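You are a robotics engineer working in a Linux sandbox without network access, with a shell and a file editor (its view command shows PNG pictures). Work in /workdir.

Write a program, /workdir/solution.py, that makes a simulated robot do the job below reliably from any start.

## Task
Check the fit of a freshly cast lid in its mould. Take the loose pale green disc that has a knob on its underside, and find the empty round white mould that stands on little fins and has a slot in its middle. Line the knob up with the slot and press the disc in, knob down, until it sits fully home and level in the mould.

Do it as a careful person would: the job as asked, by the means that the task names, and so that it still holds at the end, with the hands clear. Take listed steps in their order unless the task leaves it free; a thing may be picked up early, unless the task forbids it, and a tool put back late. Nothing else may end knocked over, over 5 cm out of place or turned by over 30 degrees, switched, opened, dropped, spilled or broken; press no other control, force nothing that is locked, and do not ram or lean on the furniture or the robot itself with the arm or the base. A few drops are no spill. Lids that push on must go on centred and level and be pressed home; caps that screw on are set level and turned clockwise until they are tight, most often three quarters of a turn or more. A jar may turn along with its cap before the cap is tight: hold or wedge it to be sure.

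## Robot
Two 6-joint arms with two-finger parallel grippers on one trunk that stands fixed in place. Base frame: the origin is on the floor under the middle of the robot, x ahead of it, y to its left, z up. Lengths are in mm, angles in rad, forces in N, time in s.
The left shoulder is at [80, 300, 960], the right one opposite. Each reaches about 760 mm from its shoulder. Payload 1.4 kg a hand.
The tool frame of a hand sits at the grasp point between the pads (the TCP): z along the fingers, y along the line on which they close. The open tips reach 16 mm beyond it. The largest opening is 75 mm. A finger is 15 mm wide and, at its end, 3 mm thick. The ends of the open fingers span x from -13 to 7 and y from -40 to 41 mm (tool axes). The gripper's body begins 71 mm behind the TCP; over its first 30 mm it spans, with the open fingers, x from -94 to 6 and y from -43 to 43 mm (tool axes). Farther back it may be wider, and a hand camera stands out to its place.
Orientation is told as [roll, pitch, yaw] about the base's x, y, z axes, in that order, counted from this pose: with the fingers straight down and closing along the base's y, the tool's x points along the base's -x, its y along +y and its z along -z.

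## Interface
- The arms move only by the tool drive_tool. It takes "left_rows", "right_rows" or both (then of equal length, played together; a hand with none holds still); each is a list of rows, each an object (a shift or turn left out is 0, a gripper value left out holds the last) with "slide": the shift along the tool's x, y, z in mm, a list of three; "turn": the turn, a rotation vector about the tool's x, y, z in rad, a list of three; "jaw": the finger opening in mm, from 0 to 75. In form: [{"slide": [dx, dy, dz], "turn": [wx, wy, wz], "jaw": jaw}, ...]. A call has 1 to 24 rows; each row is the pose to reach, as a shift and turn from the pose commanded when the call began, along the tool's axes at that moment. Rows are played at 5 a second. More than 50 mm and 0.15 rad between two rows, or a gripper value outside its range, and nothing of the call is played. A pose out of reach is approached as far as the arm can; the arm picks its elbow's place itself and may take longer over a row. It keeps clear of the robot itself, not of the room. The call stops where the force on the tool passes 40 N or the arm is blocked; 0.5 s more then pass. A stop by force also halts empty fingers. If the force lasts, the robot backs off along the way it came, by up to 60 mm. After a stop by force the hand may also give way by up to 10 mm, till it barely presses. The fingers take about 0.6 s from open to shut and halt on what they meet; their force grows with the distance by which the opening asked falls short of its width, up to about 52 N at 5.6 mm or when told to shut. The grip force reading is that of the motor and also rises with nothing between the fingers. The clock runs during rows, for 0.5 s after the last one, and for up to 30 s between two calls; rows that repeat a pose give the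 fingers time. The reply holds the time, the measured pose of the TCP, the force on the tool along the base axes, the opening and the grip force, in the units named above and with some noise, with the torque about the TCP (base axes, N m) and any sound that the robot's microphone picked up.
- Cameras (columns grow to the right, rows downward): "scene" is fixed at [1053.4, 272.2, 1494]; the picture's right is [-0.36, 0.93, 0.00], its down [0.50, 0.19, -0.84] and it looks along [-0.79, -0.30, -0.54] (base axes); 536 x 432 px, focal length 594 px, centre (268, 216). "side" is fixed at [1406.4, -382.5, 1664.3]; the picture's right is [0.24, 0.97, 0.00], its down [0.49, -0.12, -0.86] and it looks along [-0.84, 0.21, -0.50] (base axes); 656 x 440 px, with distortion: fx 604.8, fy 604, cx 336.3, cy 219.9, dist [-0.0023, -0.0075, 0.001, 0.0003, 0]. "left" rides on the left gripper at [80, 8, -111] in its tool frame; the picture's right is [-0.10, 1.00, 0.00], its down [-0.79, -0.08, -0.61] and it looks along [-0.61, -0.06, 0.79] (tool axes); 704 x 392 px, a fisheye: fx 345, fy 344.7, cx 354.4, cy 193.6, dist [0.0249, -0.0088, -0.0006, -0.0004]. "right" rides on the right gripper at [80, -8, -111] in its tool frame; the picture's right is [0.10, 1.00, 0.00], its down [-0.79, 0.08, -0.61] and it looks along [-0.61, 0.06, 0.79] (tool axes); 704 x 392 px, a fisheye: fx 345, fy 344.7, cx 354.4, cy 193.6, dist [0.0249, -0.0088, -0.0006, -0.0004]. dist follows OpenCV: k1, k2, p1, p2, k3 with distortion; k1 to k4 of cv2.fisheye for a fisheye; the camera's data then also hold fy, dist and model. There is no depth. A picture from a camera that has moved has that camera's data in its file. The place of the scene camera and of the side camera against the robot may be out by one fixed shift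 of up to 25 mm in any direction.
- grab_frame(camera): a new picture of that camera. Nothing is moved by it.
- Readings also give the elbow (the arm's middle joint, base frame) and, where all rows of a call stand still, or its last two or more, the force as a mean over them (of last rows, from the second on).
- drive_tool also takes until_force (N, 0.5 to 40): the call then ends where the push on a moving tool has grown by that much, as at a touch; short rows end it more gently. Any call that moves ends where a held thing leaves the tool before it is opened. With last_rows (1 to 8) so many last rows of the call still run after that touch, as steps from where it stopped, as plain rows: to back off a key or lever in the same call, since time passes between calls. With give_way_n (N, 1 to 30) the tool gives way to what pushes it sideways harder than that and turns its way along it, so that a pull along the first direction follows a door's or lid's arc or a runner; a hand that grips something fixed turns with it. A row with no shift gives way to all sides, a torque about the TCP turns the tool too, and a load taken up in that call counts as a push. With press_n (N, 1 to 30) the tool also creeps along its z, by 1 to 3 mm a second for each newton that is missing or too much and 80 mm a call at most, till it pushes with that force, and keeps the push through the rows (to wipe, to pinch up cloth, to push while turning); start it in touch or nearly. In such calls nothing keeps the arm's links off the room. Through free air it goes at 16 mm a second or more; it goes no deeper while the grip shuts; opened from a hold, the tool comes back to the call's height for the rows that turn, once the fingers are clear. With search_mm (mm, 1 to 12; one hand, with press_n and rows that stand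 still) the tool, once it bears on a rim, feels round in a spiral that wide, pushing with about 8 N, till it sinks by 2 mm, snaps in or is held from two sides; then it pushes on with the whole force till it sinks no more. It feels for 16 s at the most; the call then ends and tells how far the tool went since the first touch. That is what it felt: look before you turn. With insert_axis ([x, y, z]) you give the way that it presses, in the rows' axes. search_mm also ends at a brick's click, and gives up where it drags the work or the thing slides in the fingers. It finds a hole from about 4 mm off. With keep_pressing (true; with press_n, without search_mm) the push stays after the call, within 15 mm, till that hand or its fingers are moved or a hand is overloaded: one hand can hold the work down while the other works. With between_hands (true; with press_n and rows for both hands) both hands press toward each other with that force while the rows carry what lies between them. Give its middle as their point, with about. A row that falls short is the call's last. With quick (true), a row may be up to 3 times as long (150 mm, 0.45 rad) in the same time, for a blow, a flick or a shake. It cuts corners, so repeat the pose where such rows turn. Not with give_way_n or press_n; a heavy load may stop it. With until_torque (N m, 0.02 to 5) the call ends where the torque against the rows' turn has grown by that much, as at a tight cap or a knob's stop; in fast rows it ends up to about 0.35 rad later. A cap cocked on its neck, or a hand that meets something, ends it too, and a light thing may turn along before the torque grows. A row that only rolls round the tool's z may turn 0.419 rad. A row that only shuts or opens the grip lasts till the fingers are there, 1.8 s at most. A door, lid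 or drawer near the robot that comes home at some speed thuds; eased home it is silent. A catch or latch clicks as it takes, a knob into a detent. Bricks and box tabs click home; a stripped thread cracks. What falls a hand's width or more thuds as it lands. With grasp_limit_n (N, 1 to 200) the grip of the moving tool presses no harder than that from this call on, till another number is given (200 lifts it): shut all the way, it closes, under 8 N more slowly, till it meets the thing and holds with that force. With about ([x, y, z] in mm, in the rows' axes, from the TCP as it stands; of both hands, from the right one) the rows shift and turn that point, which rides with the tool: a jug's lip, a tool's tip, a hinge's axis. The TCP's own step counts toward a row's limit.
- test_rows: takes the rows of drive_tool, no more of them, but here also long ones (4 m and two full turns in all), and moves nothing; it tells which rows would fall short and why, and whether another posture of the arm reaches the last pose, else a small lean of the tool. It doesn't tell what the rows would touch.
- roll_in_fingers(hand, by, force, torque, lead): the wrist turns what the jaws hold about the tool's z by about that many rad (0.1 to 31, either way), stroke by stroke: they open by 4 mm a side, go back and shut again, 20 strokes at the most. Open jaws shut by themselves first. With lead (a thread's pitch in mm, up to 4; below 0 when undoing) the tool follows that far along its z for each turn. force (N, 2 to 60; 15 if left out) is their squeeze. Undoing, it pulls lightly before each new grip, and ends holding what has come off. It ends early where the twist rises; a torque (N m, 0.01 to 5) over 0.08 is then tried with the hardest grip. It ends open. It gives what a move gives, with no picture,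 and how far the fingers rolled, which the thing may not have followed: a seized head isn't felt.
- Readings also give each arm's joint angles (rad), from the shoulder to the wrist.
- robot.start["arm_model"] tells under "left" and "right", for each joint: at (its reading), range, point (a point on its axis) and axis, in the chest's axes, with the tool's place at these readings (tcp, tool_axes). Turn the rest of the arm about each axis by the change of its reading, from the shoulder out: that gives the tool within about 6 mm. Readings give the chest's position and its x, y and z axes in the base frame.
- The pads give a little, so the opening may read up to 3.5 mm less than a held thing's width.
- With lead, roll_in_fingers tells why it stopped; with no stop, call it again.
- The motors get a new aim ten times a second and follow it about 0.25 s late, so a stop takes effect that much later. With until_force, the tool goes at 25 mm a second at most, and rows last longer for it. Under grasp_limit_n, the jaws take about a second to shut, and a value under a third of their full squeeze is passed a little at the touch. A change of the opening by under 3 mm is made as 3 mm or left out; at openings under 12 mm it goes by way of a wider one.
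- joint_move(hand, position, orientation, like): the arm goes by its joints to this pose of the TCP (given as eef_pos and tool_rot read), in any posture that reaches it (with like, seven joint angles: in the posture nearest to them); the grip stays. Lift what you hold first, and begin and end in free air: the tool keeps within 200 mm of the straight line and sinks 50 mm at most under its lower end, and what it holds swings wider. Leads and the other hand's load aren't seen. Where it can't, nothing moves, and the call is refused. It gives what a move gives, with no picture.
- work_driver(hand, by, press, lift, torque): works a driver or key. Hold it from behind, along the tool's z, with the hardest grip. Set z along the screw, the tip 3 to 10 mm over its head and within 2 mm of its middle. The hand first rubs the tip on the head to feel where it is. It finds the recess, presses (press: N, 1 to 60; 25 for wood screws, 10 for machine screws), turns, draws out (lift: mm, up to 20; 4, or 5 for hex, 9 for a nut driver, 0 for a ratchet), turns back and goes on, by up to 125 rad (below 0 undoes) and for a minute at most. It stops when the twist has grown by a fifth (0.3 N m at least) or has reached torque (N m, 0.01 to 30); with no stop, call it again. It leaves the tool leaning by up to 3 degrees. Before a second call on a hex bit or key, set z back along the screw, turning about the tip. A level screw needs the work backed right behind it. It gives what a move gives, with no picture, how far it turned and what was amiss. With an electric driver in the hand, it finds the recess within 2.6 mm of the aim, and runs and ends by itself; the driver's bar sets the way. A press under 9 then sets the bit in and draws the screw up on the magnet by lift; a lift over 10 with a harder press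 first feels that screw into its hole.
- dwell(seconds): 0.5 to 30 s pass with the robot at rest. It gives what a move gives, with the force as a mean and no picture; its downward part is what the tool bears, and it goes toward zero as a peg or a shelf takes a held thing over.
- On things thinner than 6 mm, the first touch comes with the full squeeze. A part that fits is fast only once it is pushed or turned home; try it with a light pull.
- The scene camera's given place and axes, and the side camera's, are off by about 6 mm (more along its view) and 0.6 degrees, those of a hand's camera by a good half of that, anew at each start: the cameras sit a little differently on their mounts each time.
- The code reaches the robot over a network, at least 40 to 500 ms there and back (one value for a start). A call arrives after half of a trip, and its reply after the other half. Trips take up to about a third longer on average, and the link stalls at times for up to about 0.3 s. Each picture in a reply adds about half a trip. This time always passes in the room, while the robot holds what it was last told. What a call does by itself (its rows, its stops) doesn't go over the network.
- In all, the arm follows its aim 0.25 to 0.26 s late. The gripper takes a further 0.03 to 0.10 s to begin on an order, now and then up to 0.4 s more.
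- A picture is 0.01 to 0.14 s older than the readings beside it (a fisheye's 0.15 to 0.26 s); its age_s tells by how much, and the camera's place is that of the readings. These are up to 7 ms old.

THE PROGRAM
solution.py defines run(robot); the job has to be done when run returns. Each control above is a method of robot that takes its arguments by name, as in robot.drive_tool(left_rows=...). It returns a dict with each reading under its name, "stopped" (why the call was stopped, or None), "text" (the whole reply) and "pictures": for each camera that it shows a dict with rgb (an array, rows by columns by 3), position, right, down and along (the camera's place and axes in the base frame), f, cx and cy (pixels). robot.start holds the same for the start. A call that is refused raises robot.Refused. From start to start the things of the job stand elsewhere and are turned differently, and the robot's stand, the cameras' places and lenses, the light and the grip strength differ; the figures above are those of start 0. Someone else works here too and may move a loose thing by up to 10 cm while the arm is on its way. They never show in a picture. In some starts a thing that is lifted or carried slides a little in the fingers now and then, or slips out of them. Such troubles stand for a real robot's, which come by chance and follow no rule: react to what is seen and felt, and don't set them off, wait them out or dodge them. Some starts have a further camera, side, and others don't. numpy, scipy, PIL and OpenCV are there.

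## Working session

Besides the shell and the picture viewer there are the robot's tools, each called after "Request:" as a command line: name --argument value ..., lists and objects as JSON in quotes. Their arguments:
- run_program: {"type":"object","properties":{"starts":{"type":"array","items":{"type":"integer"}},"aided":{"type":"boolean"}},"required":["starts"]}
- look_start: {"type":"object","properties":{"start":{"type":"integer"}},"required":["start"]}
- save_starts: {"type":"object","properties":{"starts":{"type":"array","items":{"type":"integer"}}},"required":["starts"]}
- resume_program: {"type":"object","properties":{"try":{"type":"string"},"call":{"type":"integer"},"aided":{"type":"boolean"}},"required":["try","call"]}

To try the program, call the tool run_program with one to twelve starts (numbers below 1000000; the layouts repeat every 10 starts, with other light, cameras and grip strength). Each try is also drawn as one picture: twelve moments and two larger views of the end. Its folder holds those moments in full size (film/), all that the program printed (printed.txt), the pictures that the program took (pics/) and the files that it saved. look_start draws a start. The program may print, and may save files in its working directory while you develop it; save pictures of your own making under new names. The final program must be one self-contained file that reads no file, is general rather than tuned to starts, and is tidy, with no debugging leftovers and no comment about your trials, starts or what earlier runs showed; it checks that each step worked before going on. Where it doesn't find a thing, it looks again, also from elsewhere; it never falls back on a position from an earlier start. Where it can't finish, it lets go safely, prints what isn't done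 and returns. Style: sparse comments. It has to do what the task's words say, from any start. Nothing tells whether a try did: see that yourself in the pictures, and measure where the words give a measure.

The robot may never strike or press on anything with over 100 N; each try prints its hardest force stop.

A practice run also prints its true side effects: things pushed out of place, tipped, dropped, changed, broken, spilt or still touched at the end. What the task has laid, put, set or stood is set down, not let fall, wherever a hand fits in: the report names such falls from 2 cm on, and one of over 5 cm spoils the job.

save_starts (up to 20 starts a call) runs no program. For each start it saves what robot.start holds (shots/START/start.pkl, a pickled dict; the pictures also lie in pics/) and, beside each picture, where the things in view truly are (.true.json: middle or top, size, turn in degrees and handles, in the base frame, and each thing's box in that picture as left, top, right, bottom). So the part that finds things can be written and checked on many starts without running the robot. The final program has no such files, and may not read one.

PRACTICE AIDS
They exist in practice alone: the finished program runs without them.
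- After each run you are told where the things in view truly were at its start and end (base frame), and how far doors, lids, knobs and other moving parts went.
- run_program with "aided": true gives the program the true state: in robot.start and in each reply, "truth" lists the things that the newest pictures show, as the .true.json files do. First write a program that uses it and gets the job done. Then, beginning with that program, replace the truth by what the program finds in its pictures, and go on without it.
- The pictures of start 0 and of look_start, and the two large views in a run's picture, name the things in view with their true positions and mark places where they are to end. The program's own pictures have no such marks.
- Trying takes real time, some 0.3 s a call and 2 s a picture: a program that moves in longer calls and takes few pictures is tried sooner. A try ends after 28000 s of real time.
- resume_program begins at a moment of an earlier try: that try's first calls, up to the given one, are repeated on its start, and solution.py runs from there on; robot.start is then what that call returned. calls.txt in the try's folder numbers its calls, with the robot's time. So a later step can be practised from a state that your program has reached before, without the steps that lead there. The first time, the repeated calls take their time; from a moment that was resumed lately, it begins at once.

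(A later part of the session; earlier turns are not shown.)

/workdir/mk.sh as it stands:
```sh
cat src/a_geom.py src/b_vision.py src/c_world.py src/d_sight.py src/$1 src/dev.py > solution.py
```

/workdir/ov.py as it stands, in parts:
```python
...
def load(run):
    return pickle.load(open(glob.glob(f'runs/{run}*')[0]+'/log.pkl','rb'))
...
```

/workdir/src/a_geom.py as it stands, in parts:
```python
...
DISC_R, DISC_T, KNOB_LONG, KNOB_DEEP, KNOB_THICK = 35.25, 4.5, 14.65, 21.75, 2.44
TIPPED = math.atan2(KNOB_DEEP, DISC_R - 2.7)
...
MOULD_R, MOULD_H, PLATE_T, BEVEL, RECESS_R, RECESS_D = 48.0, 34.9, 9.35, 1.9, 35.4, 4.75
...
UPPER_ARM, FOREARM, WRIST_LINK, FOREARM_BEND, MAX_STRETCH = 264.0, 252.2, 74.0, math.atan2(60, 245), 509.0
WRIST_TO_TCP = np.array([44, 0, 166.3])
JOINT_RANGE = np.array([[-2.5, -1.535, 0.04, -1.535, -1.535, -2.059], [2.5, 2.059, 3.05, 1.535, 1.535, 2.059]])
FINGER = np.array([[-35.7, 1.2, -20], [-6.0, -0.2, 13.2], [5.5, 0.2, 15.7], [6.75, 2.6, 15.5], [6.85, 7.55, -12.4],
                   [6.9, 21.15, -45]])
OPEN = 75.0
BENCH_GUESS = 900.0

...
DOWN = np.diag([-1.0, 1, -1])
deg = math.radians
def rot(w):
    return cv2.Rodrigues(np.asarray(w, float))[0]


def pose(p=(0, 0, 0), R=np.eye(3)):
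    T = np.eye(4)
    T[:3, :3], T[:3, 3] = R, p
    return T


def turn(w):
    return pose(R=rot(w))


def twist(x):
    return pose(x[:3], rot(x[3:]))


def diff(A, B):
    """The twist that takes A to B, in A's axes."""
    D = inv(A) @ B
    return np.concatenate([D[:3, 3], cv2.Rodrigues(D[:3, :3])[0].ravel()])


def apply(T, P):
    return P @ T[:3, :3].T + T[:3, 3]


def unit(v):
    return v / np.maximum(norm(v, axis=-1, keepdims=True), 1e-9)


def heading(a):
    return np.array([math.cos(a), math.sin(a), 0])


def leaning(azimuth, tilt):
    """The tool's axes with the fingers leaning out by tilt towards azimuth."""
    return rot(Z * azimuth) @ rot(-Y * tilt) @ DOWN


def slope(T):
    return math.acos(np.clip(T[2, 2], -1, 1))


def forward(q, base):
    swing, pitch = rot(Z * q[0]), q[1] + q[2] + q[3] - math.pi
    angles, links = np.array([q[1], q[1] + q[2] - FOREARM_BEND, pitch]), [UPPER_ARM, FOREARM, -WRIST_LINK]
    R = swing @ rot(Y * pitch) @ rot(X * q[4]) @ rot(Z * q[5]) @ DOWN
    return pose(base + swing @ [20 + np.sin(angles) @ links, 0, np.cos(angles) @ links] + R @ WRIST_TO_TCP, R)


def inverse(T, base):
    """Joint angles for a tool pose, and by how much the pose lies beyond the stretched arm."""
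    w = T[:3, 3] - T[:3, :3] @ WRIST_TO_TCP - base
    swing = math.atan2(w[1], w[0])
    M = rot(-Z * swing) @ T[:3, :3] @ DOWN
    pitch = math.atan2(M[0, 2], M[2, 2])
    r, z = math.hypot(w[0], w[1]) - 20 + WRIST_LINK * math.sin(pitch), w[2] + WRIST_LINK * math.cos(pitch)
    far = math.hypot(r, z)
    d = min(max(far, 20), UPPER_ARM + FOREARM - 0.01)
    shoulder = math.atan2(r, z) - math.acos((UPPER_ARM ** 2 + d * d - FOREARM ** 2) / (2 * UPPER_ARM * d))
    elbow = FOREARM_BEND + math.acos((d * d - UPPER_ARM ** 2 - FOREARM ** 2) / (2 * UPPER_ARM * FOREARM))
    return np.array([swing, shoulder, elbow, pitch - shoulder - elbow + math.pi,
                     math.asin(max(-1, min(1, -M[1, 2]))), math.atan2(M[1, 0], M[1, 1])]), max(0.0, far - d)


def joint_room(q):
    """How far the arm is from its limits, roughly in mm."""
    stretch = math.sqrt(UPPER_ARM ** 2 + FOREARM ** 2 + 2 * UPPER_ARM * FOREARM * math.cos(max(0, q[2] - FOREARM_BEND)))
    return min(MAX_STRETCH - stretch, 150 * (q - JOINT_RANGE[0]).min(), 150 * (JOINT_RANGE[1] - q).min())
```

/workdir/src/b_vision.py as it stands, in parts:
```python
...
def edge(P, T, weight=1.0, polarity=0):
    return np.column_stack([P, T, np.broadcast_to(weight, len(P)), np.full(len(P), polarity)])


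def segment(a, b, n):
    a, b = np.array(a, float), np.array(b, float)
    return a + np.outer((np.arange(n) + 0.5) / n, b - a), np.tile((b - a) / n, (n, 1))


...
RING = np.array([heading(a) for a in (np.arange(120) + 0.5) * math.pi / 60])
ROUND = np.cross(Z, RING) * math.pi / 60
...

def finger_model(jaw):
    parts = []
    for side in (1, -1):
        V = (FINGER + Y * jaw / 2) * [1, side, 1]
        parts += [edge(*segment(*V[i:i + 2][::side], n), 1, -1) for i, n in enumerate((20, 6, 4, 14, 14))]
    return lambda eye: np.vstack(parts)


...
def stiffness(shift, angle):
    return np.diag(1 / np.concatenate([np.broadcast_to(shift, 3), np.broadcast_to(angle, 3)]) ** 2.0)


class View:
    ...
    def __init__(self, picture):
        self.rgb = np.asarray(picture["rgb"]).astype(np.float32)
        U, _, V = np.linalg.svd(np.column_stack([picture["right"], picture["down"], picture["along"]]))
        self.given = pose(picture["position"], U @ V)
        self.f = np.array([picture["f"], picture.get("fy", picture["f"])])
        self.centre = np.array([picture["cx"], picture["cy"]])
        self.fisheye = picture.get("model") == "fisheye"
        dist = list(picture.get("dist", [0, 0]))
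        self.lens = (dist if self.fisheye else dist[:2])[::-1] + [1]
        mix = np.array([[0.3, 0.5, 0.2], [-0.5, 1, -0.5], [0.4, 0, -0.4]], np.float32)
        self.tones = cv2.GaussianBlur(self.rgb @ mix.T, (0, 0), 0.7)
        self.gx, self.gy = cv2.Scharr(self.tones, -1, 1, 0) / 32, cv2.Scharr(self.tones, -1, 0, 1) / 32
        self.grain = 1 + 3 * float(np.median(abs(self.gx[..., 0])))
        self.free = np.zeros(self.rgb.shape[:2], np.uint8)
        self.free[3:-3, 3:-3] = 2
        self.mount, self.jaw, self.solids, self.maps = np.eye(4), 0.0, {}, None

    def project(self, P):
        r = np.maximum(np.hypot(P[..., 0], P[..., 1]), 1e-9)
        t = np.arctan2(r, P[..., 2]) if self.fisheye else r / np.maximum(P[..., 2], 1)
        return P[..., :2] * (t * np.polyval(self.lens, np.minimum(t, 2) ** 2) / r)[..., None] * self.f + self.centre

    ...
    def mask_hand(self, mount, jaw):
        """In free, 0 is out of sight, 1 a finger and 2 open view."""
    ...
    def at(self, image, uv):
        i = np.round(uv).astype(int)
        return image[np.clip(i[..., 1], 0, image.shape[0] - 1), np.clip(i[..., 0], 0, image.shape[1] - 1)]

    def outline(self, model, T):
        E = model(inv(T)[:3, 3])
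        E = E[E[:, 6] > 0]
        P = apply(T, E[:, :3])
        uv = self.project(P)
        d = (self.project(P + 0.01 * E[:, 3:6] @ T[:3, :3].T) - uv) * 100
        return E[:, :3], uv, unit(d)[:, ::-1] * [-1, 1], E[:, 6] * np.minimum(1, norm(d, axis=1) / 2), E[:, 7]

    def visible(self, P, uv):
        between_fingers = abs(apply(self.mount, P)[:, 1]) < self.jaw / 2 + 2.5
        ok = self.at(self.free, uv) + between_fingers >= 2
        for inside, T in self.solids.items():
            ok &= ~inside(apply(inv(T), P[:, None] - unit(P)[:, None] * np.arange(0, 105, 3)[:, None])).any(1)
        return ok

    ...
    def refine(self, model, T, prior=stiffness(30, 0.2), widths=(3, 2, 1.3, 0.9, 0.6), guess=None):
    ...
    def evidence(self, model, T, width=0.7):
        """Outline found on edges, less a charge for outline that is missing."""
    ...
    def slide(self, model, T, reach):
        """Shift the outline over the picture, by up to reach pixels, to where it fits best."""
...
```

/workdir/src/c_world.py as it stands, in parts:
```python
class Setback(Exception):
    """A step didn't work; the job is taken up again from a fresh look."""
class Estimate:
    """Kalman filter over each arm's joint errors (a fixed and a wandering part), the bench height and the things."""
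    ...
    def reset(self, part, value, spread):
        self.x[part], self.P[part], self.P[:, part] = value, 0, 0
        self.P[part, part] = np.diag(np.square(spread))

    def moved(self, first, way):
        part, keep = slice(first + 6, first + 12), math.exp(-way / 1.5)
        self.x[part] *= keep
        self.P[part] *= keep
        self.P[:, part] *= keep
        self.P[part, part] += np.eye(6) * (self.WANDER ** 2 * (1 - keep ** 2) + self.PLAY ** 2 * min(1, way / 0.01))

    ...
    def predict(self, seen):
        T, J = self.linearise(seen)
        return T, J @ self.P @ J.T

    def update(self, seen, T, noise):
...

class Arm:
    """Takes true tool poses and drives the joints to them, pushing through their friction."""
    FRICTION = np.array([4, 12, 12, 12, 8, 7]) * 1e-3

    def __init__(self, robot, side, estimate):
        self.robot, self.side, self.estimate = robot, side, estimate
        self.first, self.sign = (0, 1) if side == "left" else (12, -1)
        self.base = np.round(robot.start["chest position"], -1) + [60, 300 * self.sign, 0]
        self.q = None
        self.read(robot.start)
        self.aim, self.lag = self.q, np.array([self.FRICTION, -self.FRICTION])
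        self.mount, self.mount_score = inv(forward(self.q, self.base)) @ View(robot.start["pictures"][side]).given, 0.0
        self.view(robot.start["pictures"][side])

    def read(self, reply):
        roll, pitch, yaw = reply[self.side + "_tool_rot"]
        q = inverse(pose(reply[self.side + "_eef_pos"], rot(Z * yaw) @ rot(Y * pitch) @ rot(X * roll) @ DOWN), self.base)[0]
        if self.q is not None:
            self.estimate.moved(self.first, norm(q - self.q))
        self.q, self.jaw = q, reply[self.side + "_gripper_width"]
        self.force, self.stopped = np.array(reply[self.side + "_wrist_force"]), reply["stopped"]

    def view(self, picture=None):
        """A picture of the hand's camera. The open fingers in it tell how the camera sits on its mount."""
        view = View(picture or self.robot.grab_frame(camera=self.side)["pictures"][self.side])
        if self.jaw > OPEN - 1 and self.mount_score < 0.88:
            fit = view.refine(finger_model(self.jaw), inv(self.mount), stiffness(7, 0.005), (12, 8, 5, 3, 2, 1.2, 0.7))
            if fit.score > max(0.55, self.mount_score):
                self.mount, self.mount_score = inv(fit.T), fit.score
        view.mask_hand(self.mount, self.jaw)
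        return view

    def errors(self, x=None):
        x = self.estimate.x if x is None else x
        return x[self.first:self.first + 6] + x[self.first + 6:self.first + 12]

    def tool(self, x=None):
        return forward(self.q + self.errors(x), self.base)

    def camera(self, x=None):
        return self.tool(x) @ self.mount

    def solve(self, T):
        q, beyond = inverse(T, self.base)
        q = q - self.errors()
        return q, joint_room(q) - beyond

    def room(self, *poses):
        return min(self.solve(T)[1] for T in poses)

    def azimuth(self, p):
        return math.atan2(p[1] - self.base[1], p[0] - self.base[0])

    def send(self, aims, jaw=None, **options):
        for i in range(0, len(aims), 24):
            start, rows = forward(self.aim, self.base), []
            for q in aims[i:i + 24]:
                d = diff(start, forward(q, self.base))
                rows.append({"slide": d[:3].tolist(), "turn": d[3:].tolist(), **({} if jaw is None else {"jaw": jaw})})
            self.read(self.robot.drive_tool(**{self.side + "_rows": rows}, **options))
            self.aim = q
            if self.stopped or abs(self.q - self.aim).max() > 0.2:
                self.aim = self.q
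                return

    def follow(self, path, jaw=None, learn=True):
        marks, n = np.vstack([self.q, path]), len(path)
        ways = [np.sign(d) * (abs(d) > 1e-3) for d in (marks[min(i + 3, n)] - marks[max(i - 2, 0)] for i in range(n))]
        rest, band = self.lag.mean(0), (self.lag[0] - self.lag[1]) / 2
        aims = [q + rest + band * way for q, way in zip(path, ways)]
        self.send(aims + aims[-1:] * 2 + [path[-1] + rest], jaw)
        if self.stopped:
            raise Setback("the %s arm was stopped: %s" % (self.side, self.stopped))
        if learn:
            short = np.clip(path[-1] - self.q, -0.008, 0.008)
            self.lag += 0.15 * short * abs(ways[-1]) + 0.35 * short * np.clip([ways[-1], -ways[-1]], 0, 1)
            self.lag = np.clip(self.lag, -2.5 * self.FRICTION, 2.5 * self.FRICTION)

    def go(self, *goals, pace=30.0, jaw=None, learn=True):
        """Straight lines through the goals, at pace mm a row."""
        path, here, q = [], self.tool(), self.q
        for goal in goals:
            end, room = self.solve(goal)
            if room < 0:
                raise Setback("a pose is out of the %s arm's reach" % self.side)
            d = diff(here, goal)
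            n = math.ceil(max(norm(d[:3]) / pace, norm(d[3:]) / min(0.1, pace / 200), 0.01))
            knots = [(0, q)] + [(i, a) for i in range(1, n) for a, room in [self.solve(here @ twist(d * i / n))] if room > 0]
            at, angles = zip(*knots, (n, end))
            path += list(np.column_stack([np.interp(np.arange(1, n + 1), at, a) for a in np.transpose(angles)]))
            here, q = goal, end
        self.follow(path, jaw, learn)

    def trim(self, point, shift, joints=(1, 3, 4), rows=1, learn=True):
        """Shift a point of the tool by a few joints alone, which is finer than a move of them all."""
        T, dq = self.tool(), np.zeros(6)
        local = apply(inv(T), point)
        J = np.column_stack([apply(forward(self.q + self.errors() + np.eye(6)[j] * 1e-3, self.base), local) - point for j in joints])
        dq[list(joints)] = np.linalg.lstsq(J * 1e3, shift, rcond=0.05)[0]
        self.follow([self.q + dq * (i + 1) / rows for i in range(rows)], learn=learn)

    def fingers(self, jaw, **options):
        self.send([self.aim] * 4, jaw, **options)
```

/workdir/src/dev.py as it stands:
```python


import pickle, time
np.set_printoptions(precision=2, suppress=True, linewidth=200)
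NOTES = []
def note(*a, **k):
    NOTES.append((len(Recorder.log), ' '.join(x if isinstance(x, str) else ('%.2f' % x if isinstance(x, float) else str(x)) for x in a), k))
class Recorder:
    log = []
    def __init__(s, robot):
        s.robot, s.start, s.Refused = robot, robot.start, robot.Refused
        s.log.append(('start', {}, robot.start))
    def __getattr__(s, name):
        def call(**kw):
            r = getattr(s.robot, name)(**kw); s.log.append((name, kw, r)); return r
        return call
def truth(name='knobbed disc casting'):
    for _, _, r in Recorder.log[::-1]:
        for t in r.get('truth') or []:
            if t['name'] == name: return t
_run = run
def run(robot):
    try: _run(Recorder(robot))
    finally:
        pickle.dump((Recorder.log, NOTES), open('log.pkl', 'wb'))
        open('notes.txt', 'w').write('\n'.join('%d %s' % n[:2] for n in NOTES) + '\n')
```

```bash
cd /workdir; cat > t22.py <<'E'
from ov import *
np.set_printoptions(precision=2,suppress=True,linewidth=200)
L,N=load('009_start8')
base=np.array([60,-300,960.])
def T_of(r):
    ro,p,y=r['right_tool_rot'];return pose(r['right_eef_pos'],rot(Z*y)@rot(Y*p)@rot(X*ro)@DOWN)
C=T_of(L[0][2])
for i,(n,kw,r) in enumerate(L):
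    if n=='drive_tool' and 'right_rows' in kw:
        row=kw['right_rows'][-1];C=C@twist(np.array(row['slide']+row['turn']))
        T=T_of(r);q=inverse(T,base)[0];a=inverse(C,base)[0]
        J=np.column_stack([np.concatenate([(forward(q+e*1e-4,base)[:3,3]-T[:3,3])*10,T[:3,:3]@diff(T,forward(q+e*1e-4,base))[3:]*1e4]) for e in np.eye(6)])
        tau=J.T@np.concatenate([r['right_wrist_force'],r['right_moment']])
        print(i,'dq',(a-q)*1e3,'tau',-tau,'K',-tau/(a-q+1e-9))
E
python t22.py | cut -c1-220 | sed -n 6,15p
```

```text
10 dq [ 1.97  1.21 -6.02  3.19 -2.01 -3.09] tau [ 0.22  0.12  0.75  0.56  0.07 -0.02] K [ 110.26   97.85 -124.93  175.71  -36.42    6.59]
12 dq [ 0.81 -1.29 -1.44  3.43  3.23  1.69] tau [-0.41  0.34  1.49  1.14 -0.13  0.06] K [ -505.74  -263.7  -1034.38   332.33   -39.38    33.84]
14 dq [ 1.37 -0.8  -3.36  2.3   0.22  0.72] tau [-0.2  -0.5  -0.74 -0.4  -0.08  0.  ] K [-143.82  629.36  218.85 -175.31 -360.39    4.68]
16 dq [ 1.68 29.41 17.02 39.61 -0.91 -2.69] tau [ 0.11  3.12  2.57  0.93  0.02 -0.03] K [ 62.89 105.96 151.06  23.53 -26.78  10.22]
18 dq [  1.47  14.77  42.25 107.68  -6.2   -1.8 ] tau [-0.15  2.83  3.82  2.1  -0.04 -0.02] K [-102.47  191.6    90.41   19.48    6.5     9.87]
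20 dq [ -0.5    1.71  26.29  31.34 -10.48  -0.15] tau [0.15 1.5  2.3  1.36 0.03 0.03] K [-291.46  876.37   87.33   43.26   -2.73 -232.01]
22 dq [-0.62 -7.22  9.41 35.57 -4.49  1.66] tau [-0.04  0.42  1.35  0.93 -0.06  0.02] K [ 72.47 -58.36 143.56  26.02  12.42  14.22]
24 dq [  1.43 -11.86  13.38  28.66  -4.87   0.5 ] tau [-0.47  0.81  2.01  1.3  -0.23  0.04] K [-331.51  -67.92  150.04   45.21   46.63   86.96]
26 dq [ 0.7  -0.91 -2.53  4.74 -0.12 -0.07] tau [-0.15 -0.13 -0.26 -0.12 -0.05  0.07] K [-217.97  137.53  104.5   -25.7   455.92 -962.95]
28 dq [ 1.71 -2.58  2.56  2.28  0.36 -0.93] tau [-0.29 -0.2  -0.6  -0.4  -0.11  0.05] K [-169.24   77.15 -234.96 -175.03 -312.98  -48.59]
```

```bash
cd /workdir; grep -n "joint_move" *.py | grep -v solution | head -5; python - <<'E'
import json,glob,pickle
seen={}
for f in glob.glob('shots/*/pics/*.true.json'):
    for t in json.load(open(f))['things']:
        if 'size' in t: seen[t['name']]=t['size']
print(seen)
from ov import *
for r in ('007','008'):
  for d in sorted(glob.glob(f'runs/{r}*')):
    L,N=pickle.load(open(d+'/log.pkl','rb'));tot=0;out=[]
    for n in N:
        if 'votes' in n[2]:
            v=n[2]['votes'];tot=tot+v
            def mar(v):
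                i=v.argmax();far=abs((np.arange(60)-i+30)%60-30)>4;return '%.0f/%.0f'%(v.max(),v.max()-v[far].max())
            out.append(mar(v)+'('+mar(tot)+')')
    print(d,' '.join(out))
E
```

```text
t13.py:10:        if name=='joint_move' or 'press_n' in kw: break
{'knobbed disc casting': [69.0, 69.0, 26.0], 'mould knob small': [49.0, 49.0], 'small finned lid mould': [96.0, 96.0, 35.0], 'ink pad': [110.0, 72.0, 14.0], 'thank-you card': [100.0, 65.0, 0.0], 'gift box lid': [134.0, 134.0, 20.0]}
runs/007_start2 0/0(0/0) 10/2(10/2) 7/1(14/4) 13/10(27/22) 15/8(42/40) 16/8(58/48) 10/3(63/52)
runs/008_start2 16/0(16/0) 10/6(25/13) 9/7(34/27) 15/9(49/38) 14/4(62/47)
runs/008_start4 0/0(0/0) 10/5(10/5) 8/0(17/10) 9/5(26/15) 12/6(39/21)
runs/008_start8 0/0(0/0) 4/4(4/4) 9/10(13/15) 0/0(13/15) 5/0(18/19) 7/0(25/23)
```

```bash
cd /workdir; cp -r src src_old; python - <<'E'
import re
s=open('src/a_geom.py').read()
i=s.index('def inverse(')
s=s[:i]+'''def inverse(T, base):
    """Joint angles for tool poses, and by how much each pose lies beyond the stretched arm."""
    x, y, z = np.moveaxis(T[..., :3, 3] - T[..., :3, :3] @ WRIST_TO_TCP - base, -1, 0)
    swing, M = np.arctan2(y, x), T[..., :3, :3] @ DOWN
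    c, s = np.cos(swing)[..., None], np.sin(swing)[..., None]
    out, side = c * M[..., 0, :] + s * M[..., 1, :], c * M[..., 1, :] - s * M[..., 0, :]
    pitch = np.arctan2(out[..., 2], M[..., 2, 2])
    r, z = np.hypot(x, y) - 20 + WRIST_LINK * np.sin(pitch), z + WRIST_LINK * np.cos(pitch)
    far = np.hypot(r, z)
    d = np.clip(far, 20, UPPER_ARM + FOREARM - 0.01)
    shoulder = np.arctan2(r, z) - np.arccos((UPPER_ARM ** 2 + d * d - FOREARM ** 2) / (2 * UPPER_ARM * d))
    elbow = FOREARM_BEND + np.arccos((d * d - UPPER_ARM ** 2 - FOREARM ** 2) / (2 * UPPER_ARM * FOREARM))
    wrist = [pitch - shoulder - elbow + math.pi, np.arcsin(np.clip(-side[..., 2], -1, 1)), np.arctan2(side[..., 0], side[..., 1])]
    return np.stack([swing, shoulder, elbow] + wrist, -1), np.maximum(0.0, far - d)


def joint_room(q):
    """How far the arm is from its limits, roughly in mm."""
    bend = np.maximum(0, q[..., 2] - FOREARM_BEND)
    stretch = np.sqrt(UPPER_ARM ** 2 + FOREARM ** 2 + 2 * UPPER_ARM * FOREARM * np.cos(bend))
    return np.minimum(MAX_STRETCH - stretch, 150 * np.minimum(q - JOINT_RANGE[0], JOINT_RANGE[1] - q).min(-1))


'''
s=s.replace('''def turn(w):
    return pose(R=rot(w))
''','''def turn(w):
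    return pose(R=rot(w))


def raised(T, height):
    return pose(Z * height) @ T


def backed(T, distance):
    return T @ pose(-Z * distance)
''')
s=s.replace('''    return math.acos(np.clip(T[2, 2], -1, 1))
''','''    return math.acos(np.clip(T[2, 2], -1, 1))


def low_side(T):
    return math.atan2(T[1, 2], T[0, 2])
''')
s=s.replace('''OPEN = 75.0
''','''FINGERTIP = np.array([6.3, 0, 15.6])
OPEN = 75.0
''')
open('src/a_geom.py','w').write(s)

s=open('src/b_vision.py').read()
s=s.replace('''def finger_model(jaw):''','''def surround_model(eye):
    return edge(RING * MOULD_R - Z * BEVEL, ROUND * MOULD_R)


def finger_model(jaw):''')
s=s.replace('''        self.free = np.zeros(self.rgb.shape[:2], np.uint8)
''','''        red, green, blue = np.log(cv2.GaussianBlur(self.rgb, (0, 0), 1.2) + 4).transpose(2, 0, 1)
        green, bench = green - (red + blue) / 2, self.tones[..., 0] >= np.percentile(self.tones[..., 0], 75)
        self.green, self.light = green - np.median(green[bench]), self.tones[..., 0] / np.median(self.tones[bench, 0])
        self.free = np.zeros(self.rgb.shape[:2], np.uint8)
''')
s=s.replace('''    def outline(self, model, T):''','''    def sample(self, image, P):
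        """The image's values at those of the points that are in open view."""
        uv = self.project(P)
        return self.at(image, uv)[self.visible(P, uv) & (P[:, 2] > 0)]

    def patches(self, mask, camera, level, smallest, largest):
        """Places, on the given level, of the patches in mask whose length lies within the bounds."""
        _, _, boxes, middles = cv2.connectedComponentsWithStats(np.uint8(mask & (self.free == 2)))
        for box, uv in zip(boxes[1:], middles[1:]):
            ray = camera[:3, :3] @ self.ray(uv)
            far = (level - camera[2, 3]) / min(ray[2], -1e-3)
            if box[4] > 4 and far > 60 and smallest < max(box[2:4]) * far / self.f[0] < largest:
                yield camera[:3, 3] + far * ray

    def outline(self, model, T):''')
open('src/b_vision.py','w').write(s)

s=open('src/c_world.py').read()
i=s.index('class Arm:')
s=s[:i]+'''class Arm:
    """Takes true tool poses and drives the joints to them, pushing through their friction."""
    FRICTION = np.array([4, 12, 12, 12, 8, 7]) * 1e-3
    STIFFNESS = np.array([80, 80, 80, 13, 13, 13]) * 1e3

    def __init__(self, robot, side, estimate):
        self.robot, self.side, self.estimate = robot, side, estimate
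        self.first, sign = (0, 1) if side == "left" else (12, -1)
        self.base = np.round(robot.start["chest position"], -1) + [60, 300 * sign, 0]
        self.q, self.parked = None, False
        self.read(robot.start)
        self.aim, self.lag = self.q, np.array([self.FRICTION, -self.FRICTION])
        picture = robot.grab_frame(camera=side)["pictures"][side]
        self.mount, self.mount_score = inv(forward(self.q, self.base)) @ View(picture).given, 0.0
        self.view(picture)

    def read(self, reply):
        roll, pitch, yaw = reply[self.side + "_tool_rot"]
        q = inverse(pose(reply[self.side + "_eef_pos"], rot(Z * yaw) @ rot(Y * pitch) @ rot(X * roll) @ DOWN), self.base)[0]
        if self.q is not None:
            self.estimate.moved(self.first, norm(q - self.q))
        self.q, self.jaw, self.reply = q, reply[self.side + "_gripper_width"], reply

    def view(self, picture=None):
        """A picture of the hand's camera. The open fingers in it tell how the camera sits on its mount."""
        view = View(picture or self.robot.grab_frame(camera=self.side)["pictures"][self.side])
        if self.jaw > OPEN - 1 and self.mount_score < 0.88:
            fit = view.refine(finger_model(self.jaw), inv(self.mount), stiffness(7, 0.005), (12, 8, 5, 3, 2, 1.2, 0.7))
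            if fit.score > max(0.55, self.mount_score):
                self.mount, self.mount_score = inv(fit.T), fit.score
        view.mask_hand(self.mount, self.jaw)
        return view

    def errors(self, x=None):
        x = self.estimate.x if x is None else x
        return x[self.first:self.first + 6] + x[self.first + 6:self.first + 12]

    def pose_at(self, q, x=None):
        return forward(q + self.errors(x), self.base)

    def tool(self):
        return self.pose_at(self.q)

    def camera(self, x=None):
        return self.pose_at(self.q, x) @ self.mount

    def solve(self, T):
        q, beyond = inverse(T, self.base)
        q = q - self.errors()
        return q, joint_room(q) - beyond

    def room(self, T):
        return self.solve(T)[1]

    def joints(self, T):
        q, room = self.solve(T)
        if room < 0:
            raise Setback("a pose is out of the %s arm's reach" % self.side)
        return q

    def azimuth(self, p):
        return math.atan2(p[1] - self.base[1], p[0] - self.base[0])

    def distance(self, p):
        return norm(p[:2] - self.base[:2])

    def jacobian(self, q, point):
        return np.column_stack([apply(self.pose_at(q + e * 1e-3), point) - apply(self.pose_at(q), point) for e in np.eye(6)]) * 1e3

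    def divide(self, knots, pace, angle):
        path = []
        for a, b in zip(knots, knots[1:]):
            d = diff(forward(a, self.base), forward(b, self.base))
            path += list(np.linspace(a, b, 1 + math.ceil(max(norm(d[:3]) / pace, norm(d[3:]) / angle, 0.01)))[1:])
        return path

    def send(self, aims, jaw=None):
        aims = self.divide([self.aim] + aims, 45, 0.135)
        for i in range(0, len(aims), 24):
            start, rows = forward(self.aim, self.base), []
            for q in aims[i:i + 24]:
                d = diff(start, forward(q, self.base))
                rows.append({"slide": d[:3].tolist(), "turn": d[3:].tolist(), **({} if jaw is None else {"jaw": jaw})})
            self.read(self.robot.drive_tool(**{self.side + "_rows": rows}))
            self.aim, self.parked, stopped = q, False, self.reply["stopped"]
            if stopped:
                self.settle()
                raise Setback("the %s arm was stopped: %s" % (self.side, stopped))

    def settle(self):
        """Bring the arm's command to where the arm is."""
        reply, self.aim = self.reply, self.q
        self.read(self.robot.joint_move(hand=self.side, position=list(reply[self.side + "_eef_pos"]),
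                                        orientation=list(reply[self.side + "_tool_rot"]),
                                        like=list(reply[self.side + "_joint angles"])))

    def follow(self, knots, pace=30.0, jaw=None, free=True):
        """Pass through the joint angles at pace mm a row. In free air, what is left short tunes the push."""
        path = self.divide([self.q] + list(knots), pace, min(0.1, pace / 200))
        marks, n = np.vstack([self.q, path]), len(path)
        ways = [np.sign(d) * (abs(d) > 1e-3) for d in (marks[min(i + 3, n)] - marks[max(i - 2, 0)] for i in range(n))]
        rest, band = self.lag.mean(0), (self.lag[0] - self.lag[1]) / 2
        aims = [q + rest + band * way for q, way in zip(path, ways)]
        self.send(aims + aims[-1:] * 2 + [path[-1] + rest], jaw)
        short = path[-1] - self.q
        note('moved', self.side, n, np.round(short * 1e3), 'jaw', self.jaw)
        if free and abs(short).max() > 0.06:
            self.settle()
            raise Setback("the %s arm fell short of its goal" % self.side)
        if free:
            share = 0.15 * abs(ways[-1]) + 0.35 * np.clip([ways[-1], -ways[-1]], 0, 1)
            self.lag = np.clip(self.lag + share * np.clip(short, -0.008, 0.008), -2.5 * self.FRICTION, 2.5 * self.FRICTION)

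    def go(self, goal, pace=8.0, **options):
        """A straight line to the goal."""
        here, end = self.tool(), self.joints(goal)
        d = diff(here, goal)
        n = math.ceil(norm(d[:3]) / max(pace, 15) + 0.01)
        q, room = self.solve(np.array([here @ twist(d * i / n) for i in range(1, n + 1)]))
        self.follow(list(q[:-1][room[:-1] > 0]) + [end], pace, **options)

    def trim(self, point, shift, joints=(1, 3, 4), pace=4.0, free=True):
        """Shift a point by a few joints alone, which is finer than a move of them all."""
        q, joints = self.q.copy(), list(joints)
        q[joints] += np.linalg.lstsq(self.jacobian(q, apply(inv(self.tool()), point))[:, joints], shift, rcond=0.05)[0]
        self.follow([q], pace, free=free)

    def lift(self, height, pace=8.0, free=False):
        """Up or down by the shoulder alone, which needs no room to reach."""
        self.trim(self.tool()[:3, 3], Z * height, (1,), pace, free)

    def push(self, poses, forces):
        """Pass through the poses, aiming so far beyond each that the soft joints bear on the fingertips with its force."""
        aims = []
        for T, force in zip(poses, forces):
            q = self.joints(T)
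            give = self.jacobian(q, FINGERTIP).T @ force / self.STIFFNESS
            aims.append(q + self.lag.mean(0) + give + np.clip(give / 2, -self.FRICTION / 2, self.FRICTION / 2))
        self.send(aims)

    def fingers(self, jaw):
        self.send([self.aim] * 4, jaw)


'''
open('src/c_world.py','w').write(s)
E
cat > src/d_sight.py <<'E'
SPINS = np.arange(60) * math.pi / 60
GRIP = np.array([1.5, 0, 9.5])
KNOB_TIP = -Z * (DISC_T + KNOB_DEEP)
FACE = np.vstack([RING[::4] * 12, RING[::2] * 27])
# Ways for the disc to rest, as tilt and height of its top's middle above the bench.
UPRIGHT = (0.0, -KNOB_TIP[2])
TIPPED_OVER = (TIPPED, DISC_R * math.sin(TIPPED) + DISC_T * math.cos(TIPPED))
IN_MOULD = [(deg(tilt), MOULD_H + height) for tilt, height in ((0, 0), (4.5, 2), (0, 10), (12, 7), (0, 21.5), (22, 14), (34, 19))]


def resting(x, y, side, tilt, z):
    return pose([x, y, z], rot(tilt * np.cross(Z, heading(side))))


def best_fit(view, model, guesses, reach, prior, keep=4, anchor=None):
    slid = sorted((view.slide(model, T, reach) for T in guesses), key=lambda s: -s[0])[:keep]
    starts = [view.slide(model, T, 8)[1] for _, T in slid] + ([] if anchor is None else [anchor])
    return max((view.refine(model, T, prior, guess=anchor) for T in starts), key=lambda fit: fit.mass)


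def best_turn(view, model, fit, angles, prior):
    fits = [view.refine(model, fit.T @ turn(Z * a), prior, (2, 1.3, 0.9, 0.6)) for a in angles]
    return max(fits + [fit], key=lambda f: f.mass)


def knob_votes(view, T):
    """Evidence for each of SPINS as the knob's direction in the plate's frame T."""
    prior = stiffness(1.5, [0.02, 0.02, 1e-4])
    return np.array([view.evidence(knob_model, view.refine(disc_model, T @ turn(Z * a), prior, (1.2, 0.7)).T) for a in SPINS])


def peak(votes):
    i = int(votes.argmax())
    left, mid, right = votes.take([i - 1, i, i + 1], mode="wrap")
    return SPINS[i] + SPINS[1] * 0.5 * (left - right) / min(left - 2 * mid + right, -1e-6)


def pale_green(view, T):
    """Whether the plate at T has the casting's colour. An overexposed picture has little colour left to tell."""
    green, rgb = view.sample(view.green, apply(T, FACE)), view.sample(view.rgb, apply(T, FACE))
    return len(green) > 20 and (0.045 if np.median(rgb[:, 1]) < 250 else -0.01) < np.median(green) < 0.25


def dark_slot(view, T):
    slot = view.sample(view.light, apply(T, segment([-11, 0, -RECESS_D], [11, 0, -RECESS_D], 12)[0]))
    floor = view.sample(view.light, apply(T, RING * 22 - Z * RECESS_D))
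    return len(slot) > 5 and len(floor) > 30 and np.median(slot) < 0.87 * np.percentile(floor, 20)


class Scene:
    """Where the mould and the disc are."""

    def __init__(self, robot):
        self.robot, self.estimate, self.random = robot, Estimate(), np.random.default_rng(0)
        self.arms = [Arm(robot, side, self.estimate) for side in ("left", "right")]
        self.rest, self.votes, self.held = UPRIGHT, np.zeros(len(SPINS)), None

    def bench(self):
        return self.estimate.x[Estimate.BENCH]

    def mould(self, x=None):
        x = self.estimate.x if x is None else x
        px, py, yaw = x[Estimate.MOULD]
        return pose([px, py, x[Estimate.BENCH] + MOULD_H], rot(Z * yaw))

    def plate(self, x=None):
        x = self.estimate.x if x is None else x
        return resting(*x[Estimate.DISC], self.rest[0], x[Estimate.BENCH] + self.rest[1])

    def disc(self):
        return self.plate() @ turn(Z * peak(self.votes))

    def knob_known(self):
        return self.votes.max() - np.roll(self.votes, -self.votes.argmax())[5:-4].max() > 5

    def to_mould(self, p):
        return norm(p[:2] - self.mould()[:2, 3])

    def within_reach(self, p):
        return p[0] > 280 and min(arm.distance(p) for arm in self.arms) < 830

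    def fixed_views(self):
        names = [name for name in ("scene", "side") if name in self.robot.start["pictures"]]
        return [View(self.robot.grab_frame(camera=name)["pictures"][name]) for name in names]

    def guess_mould(self, M, spread):
        self.estimate.reset(Estimate.MOULD, [*M[:2, 3], math.atan2(M[1, 0], M[0, 0])], [spread, spread, spread / 150])

    def guess_disc(self, D, spread):
        if self.to_mould(D[:3, 3]) < 75:
            self.rest = (slope(D), D[2, 3] - self.bench())
        else:
            self.rest = UPRIGHT if slope(D) < TIPPED / 2 else TIPPED_OVER
        self.estimate.reset(Estimate.DISC, [*D[:2, 3], low_side(D)], [spread, spread, 0.2])
        self.votes = np.zeros(len(SPINS))

    def search_mould(self, view, camera):
        """Scores and poses of what fits the mould around a dark slot."""
        around = cv2.morphologyEx(view.light, cv2.MORPH_CLOSE, np.ones((15, 15)))
        view.solids, found = {}, []
        for p in view.patches((view.light < 0.85 * around) & (around > 0.7), camera, self.bench() + MOULD_H, 8, 45):
            if self.within_reach(p):
                guesses = [inv(camera) @ pose(p, rot(Z * a)) for a in SPINS[::6]]
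                fit = best_fit(view, mould_model, guesses, 10, stiffness(8, [0.03, 0.03, 0.2]), 2)
                if fit.score > 0.4 and dark_slot(view, fit.T):
                    found.append((fit.score, camera @ fit.T))
        return found

    def search_disc(self, view, camera, near, radius):
        """Scores and poses of the pale green patches that fit the disc and aren't set in another mould."""
        view.solids, found = {in_mould: inv(camera) @ self.mould()}, []
        eye, prior = camera[:3, 3], stiffness(8, 0.02 + 0.05 * view.fisheye)
        mask = (view.green > 0.04) & (view.green < 0.25) & (view.light > 0.35)
        for p in view.patches(mask, camera, self.bench() + UPRIGHT[1], 30, 110):
            if not self.within_reach(p) or norm(p[:2] - near[:2]) > radius:
                continue

            def on_ray(height):
                return eye + (p - eye) * (self.bench() + height - eye[2]) / (p[2] - eye[2])

            rests = [UPRIGHT, TIPPED_OVER] + IN_MOULD * int(self.to_mould(on_ray(MOULD_H + 8)) < 70)
            guesses = [inv(camera) @ resting(*on_ray(height)[:2], side, tilt, self.bench() + height)
                       for tilt, height in rests for side in (2 * SPINS[::5] if tilt else [0])]
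            fit = best_fit(view, plate_model, guesses, 14 + 16 * view.fisheye, prior, 5)
            D = camera @ fit.T
            level = best_fit(view, plate_model, guesses[:1], 14, prior)
            surround = view.refine(surround_model, level.T, stiffness(1.5, 0.02), (2, 1.3, 0.9, 0.6)).score
            note('patch', p, 'score', fit.score, 'tilt', math.degrees(slope(D)), 'z', D[2, 3], 'ring', surround, pale_green(view, fit.T), T=fit.T, model='plate_model')
            if fit.score > 0.38 and pale_green(view, fit.T) and (surround < 0.48 or len(rests) > 2):
                found.append((fit.score - 0.1 * slope(D) - norm(p[:2] - near[:2]) / 4000, D))
        return found

    def track(self, arm, view, where, model):
        """Look for a thing where it is expected and learn from what is seen. Returns its fit, or None."""
        def seen(x):
            return inv(arm.camera(x)) @ where(x)

        G, spread = self.estimate.predict(seen)
        if G[2, 3] < 30:
            return None
        spread = spread + inv(stiffness(0.5, 0.007))
        pixels = math.sqrt(np.trace(spread[:3, :3])) * view.f[0] / norm(G[:3, 3])
        samples = self.random.multivariate_normal(np.zeros(6), spread, int(min(60, 2 * pixels)))
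        guesses = [G] + [G @ twist(s) for s in samples]
        fit = best_fit(view, model, guesses, 10 + 2.5 * pixels, inv(4 * spread), 4 if pixels > 6 else 1, G)
        if model is mould_model:
            steps = min(15, 1 + int(math.sqrt(spread[5, 5]) / deg(1.2)))
            fit = best_turn(view, model, fit, deg(3 if steps < 15 else 6) * np.arange(-steps, steps + 1), stiffness(5, 0.04))
        noise = inv(fit.info + stiffness(100, 1)) + inv(stiffness(0.15, [0.006, 0.006, 0.006 if model is mould_model else 10]))
        miss = diff(G, fit.T)
        odd = miss @ inv(spread + noise) @ miss
        note(model.__name__, 'score', fit.score, 'seen', fit.seen, 'px', pixels, 'odd', odd, miss * [1, 1, 1, 57, 57, 57], T=fit.T, model=model.__name__)
        if fit.score < (0.42 if pixels > 8 else 0.35) or fit.seen < 0.3 or odd > 40:
            return None
        if model is plate_model and not pale_green(view, fit.T):
            note('not green')
            return None
        self.estimate.update(seen, fit.T, noise)
        return fit

    def see_mould(self, arm, view):
        view.solids = {}
        if self.held is not None:
            view.solids = {in_disc: inv(arm.mount) @ self.held}
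        elif self.to_mould(self.plate()[:3, 3]) < 75:
            view.solids = {in_disc: inv(arm.camera()) @ self.disc()}
        return self.track(arm, view, self.mould, mould_model)

    def see_disc(self, arm, view):
        view.solids = {in_mould: inv(arm.camera()) @ self.mould()}
        fit = self.track(arm, view, self.plate, plate_model)
        if fit:
            G = inv(arm.camera()) @ self.plate()
            self.votes += knob_votes(view, fit.T @ turn(-Z * diff(G, fit.T)[5]))
            note('spin', math.degrees(math.atan2(*self.disc()[1::-1, 0])) % 180, self.votes.max(), self.knob_known())
        return fit

    def see_held(self, arm, view):
        """Fit the disc between the fingers, trying farther afield if it has slid."""
        view.solids = {in_mould: inv(arm.camera()) @ self.mould()}
        G = inv(arm.mount) @ self.held
        for spread, tries, enough in ((0.3, 2, 0.52), (1, 12, 0.45), (2.5, 40, 0.38)):
            slides = self.random.normal(size=(tries, 6)) * [2, 0.5, 2, 0.04, 0.08, 0.04] * spread
            starts = [G] + [inv(arm.mount) @ pose(GRIP) @ twist(s) @ pose(-GRIP) @ self.held for s in slides]
            prior = stiffness(4 * spread, np.array([0.08, 0.08, 0.04]) * spread)
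            fit = max((view.refine(disc_model, T, prior, (5, 3, 2, 1.3, 0.9, 0.6), G) for T in starts), key=lambda f: f.mass)
            note('held', spread, fit.score, fit.seen, diff(G, fit.T) * [1, 1, 1, 57, 57, 57], T=fit.T, model='disc_model')
            if fit.score > enough:
                self.held = arm.mount @ fit.T
                return fit
        return None

    def see_seated(self, arm, view):
        """The pose, in the mould's frame, of a disc that lies in it; None if none is seen there."""
        self.rest = IN_MOULD[1]
        self.estimate.reset(Estimate.DISC, [*self.mould()[:2, 3], 0], [2, 2, 0.2])
        mould = self.see_mould(arm, view)
        if not mould:
            return None
        view.solids, prior = {in_mould: mould.T}, stiffness([1.2, 1.2, 3], 0.08)
        guesses = [mould.T @ resting(0, 0, side, tilt, height - MOULD_H)
                   for tilt, height in IN_MOULD[:4] for side in (2 * SPINS[::6] if tilt else [0])]
        fit = max((view.refine(plate_model, T, prior) for T in guesses), key=lambda f: f.mass)
        D = inv(mould.T) @ fit.T
        note('seated', fit.score, fit.seen, D[:3, 3], math.degrees(slope(D)), math.degrees(low_side(self.mould() @ D)), T=fit.T, model='plate_model')
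        if fit.score < 0.42 or not pale_green(view, fit.T):
            return None
        self.guess_disc(self.mould() @ D, 2)
        return D


E
cat > src/e_job.py <<'E'
SQUEEZE, PINCH, HOVER, CAMERA_R = 62.0, 32.0, 25.5, 20.0
TURNS, TILTS = np.radians(np.arange(0, 360, 5)), np.radians(np.arange(-6, 59, 4))
# Tool poses in the disc's frame that grip it across its rim, by turn and tilt.
GRASPS = np.array([[pose(-Z * DISC_T / 2, leaning(a, t)) @ pose(-GRIP) for t in TILTS] for a in TURNS])


def hand_points(jaw):
    """Balls that stand for the hand, as rows of middle and radius."""
    edges = np.vstack([FINGER[1:], segment(FINGER[3], FINGER[4], 4)[0], segment(FINGER[4], FINGER[5], 3)[0]])
    half = np.vstack([edges + Y * jaw / 2, [[8, 43, -71], [-94, 43, -71], [11, 72, -60], [8, 0, -71]]])
    camera = [[80, 0, -111, CAMERA_R], [50, 0, -115, 12]]
    return np.vstack([np.pad(np.vstack([half, half * [1, -1, 1]]), ((0, 0), (0, 1))), camera])


class Job(Scene):
    def __init__(self, robot):
        super().__init__(robot)
        self.arm, self.mould_sure, self.drawn, self.pressed = self.arms[0], False, False, False
        self.last_seen, self.spots, self.rejected = None, [], []

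    # Moving about

    def clearance(self, T, jaw=OPEN, loads=False):
        """The least gap between the hand and the bench or mould; with loads, the disc counts too."""
        balls, things = hand_points(jaw), [(self.mould(), MOULD_R, 0)]
        if loads and self.held is not None:
            balls = np.vstack([balls, np.pad(apply(self.held, np.vstack([RING[::10] * DISC_R - Z * DISC_T, KNOB_TIP])), ((0, 0), (0, 1)))])
        elif loads and self.last_seen is not None:
            things.append((self.plate(), DISC_R, DISC_R * math.sin(self.rest[0])))
        P = balls[:, :3] @ np.swapaxes(T[..., :3, :3], -1, -2) + T[..., None, :3, 3]
        gap = P[..., 2] - self.bench()
        for M, radius, top in things:
            gap = np.minimum(gap, np.maximum(norm(P[..., :2] - M[:2, 3], axis=-1) - radius, P[..., 2] - M[2, 3] - top))
        return (gap - balls[:, 3]).min(-1)

    def travel(self, arm, goal, jaw=None):
        """Go to the goal in joint space, raising the shoulder where the way isn't clear."""
        end, margin, up = arm.joints(goal), 16 if self.held is None else 9, -0.004 * np.eye(6)[1]
        path = np.linspace(arm.q, end, 2 + int(abs(end - arm.q).max() / 0.04))
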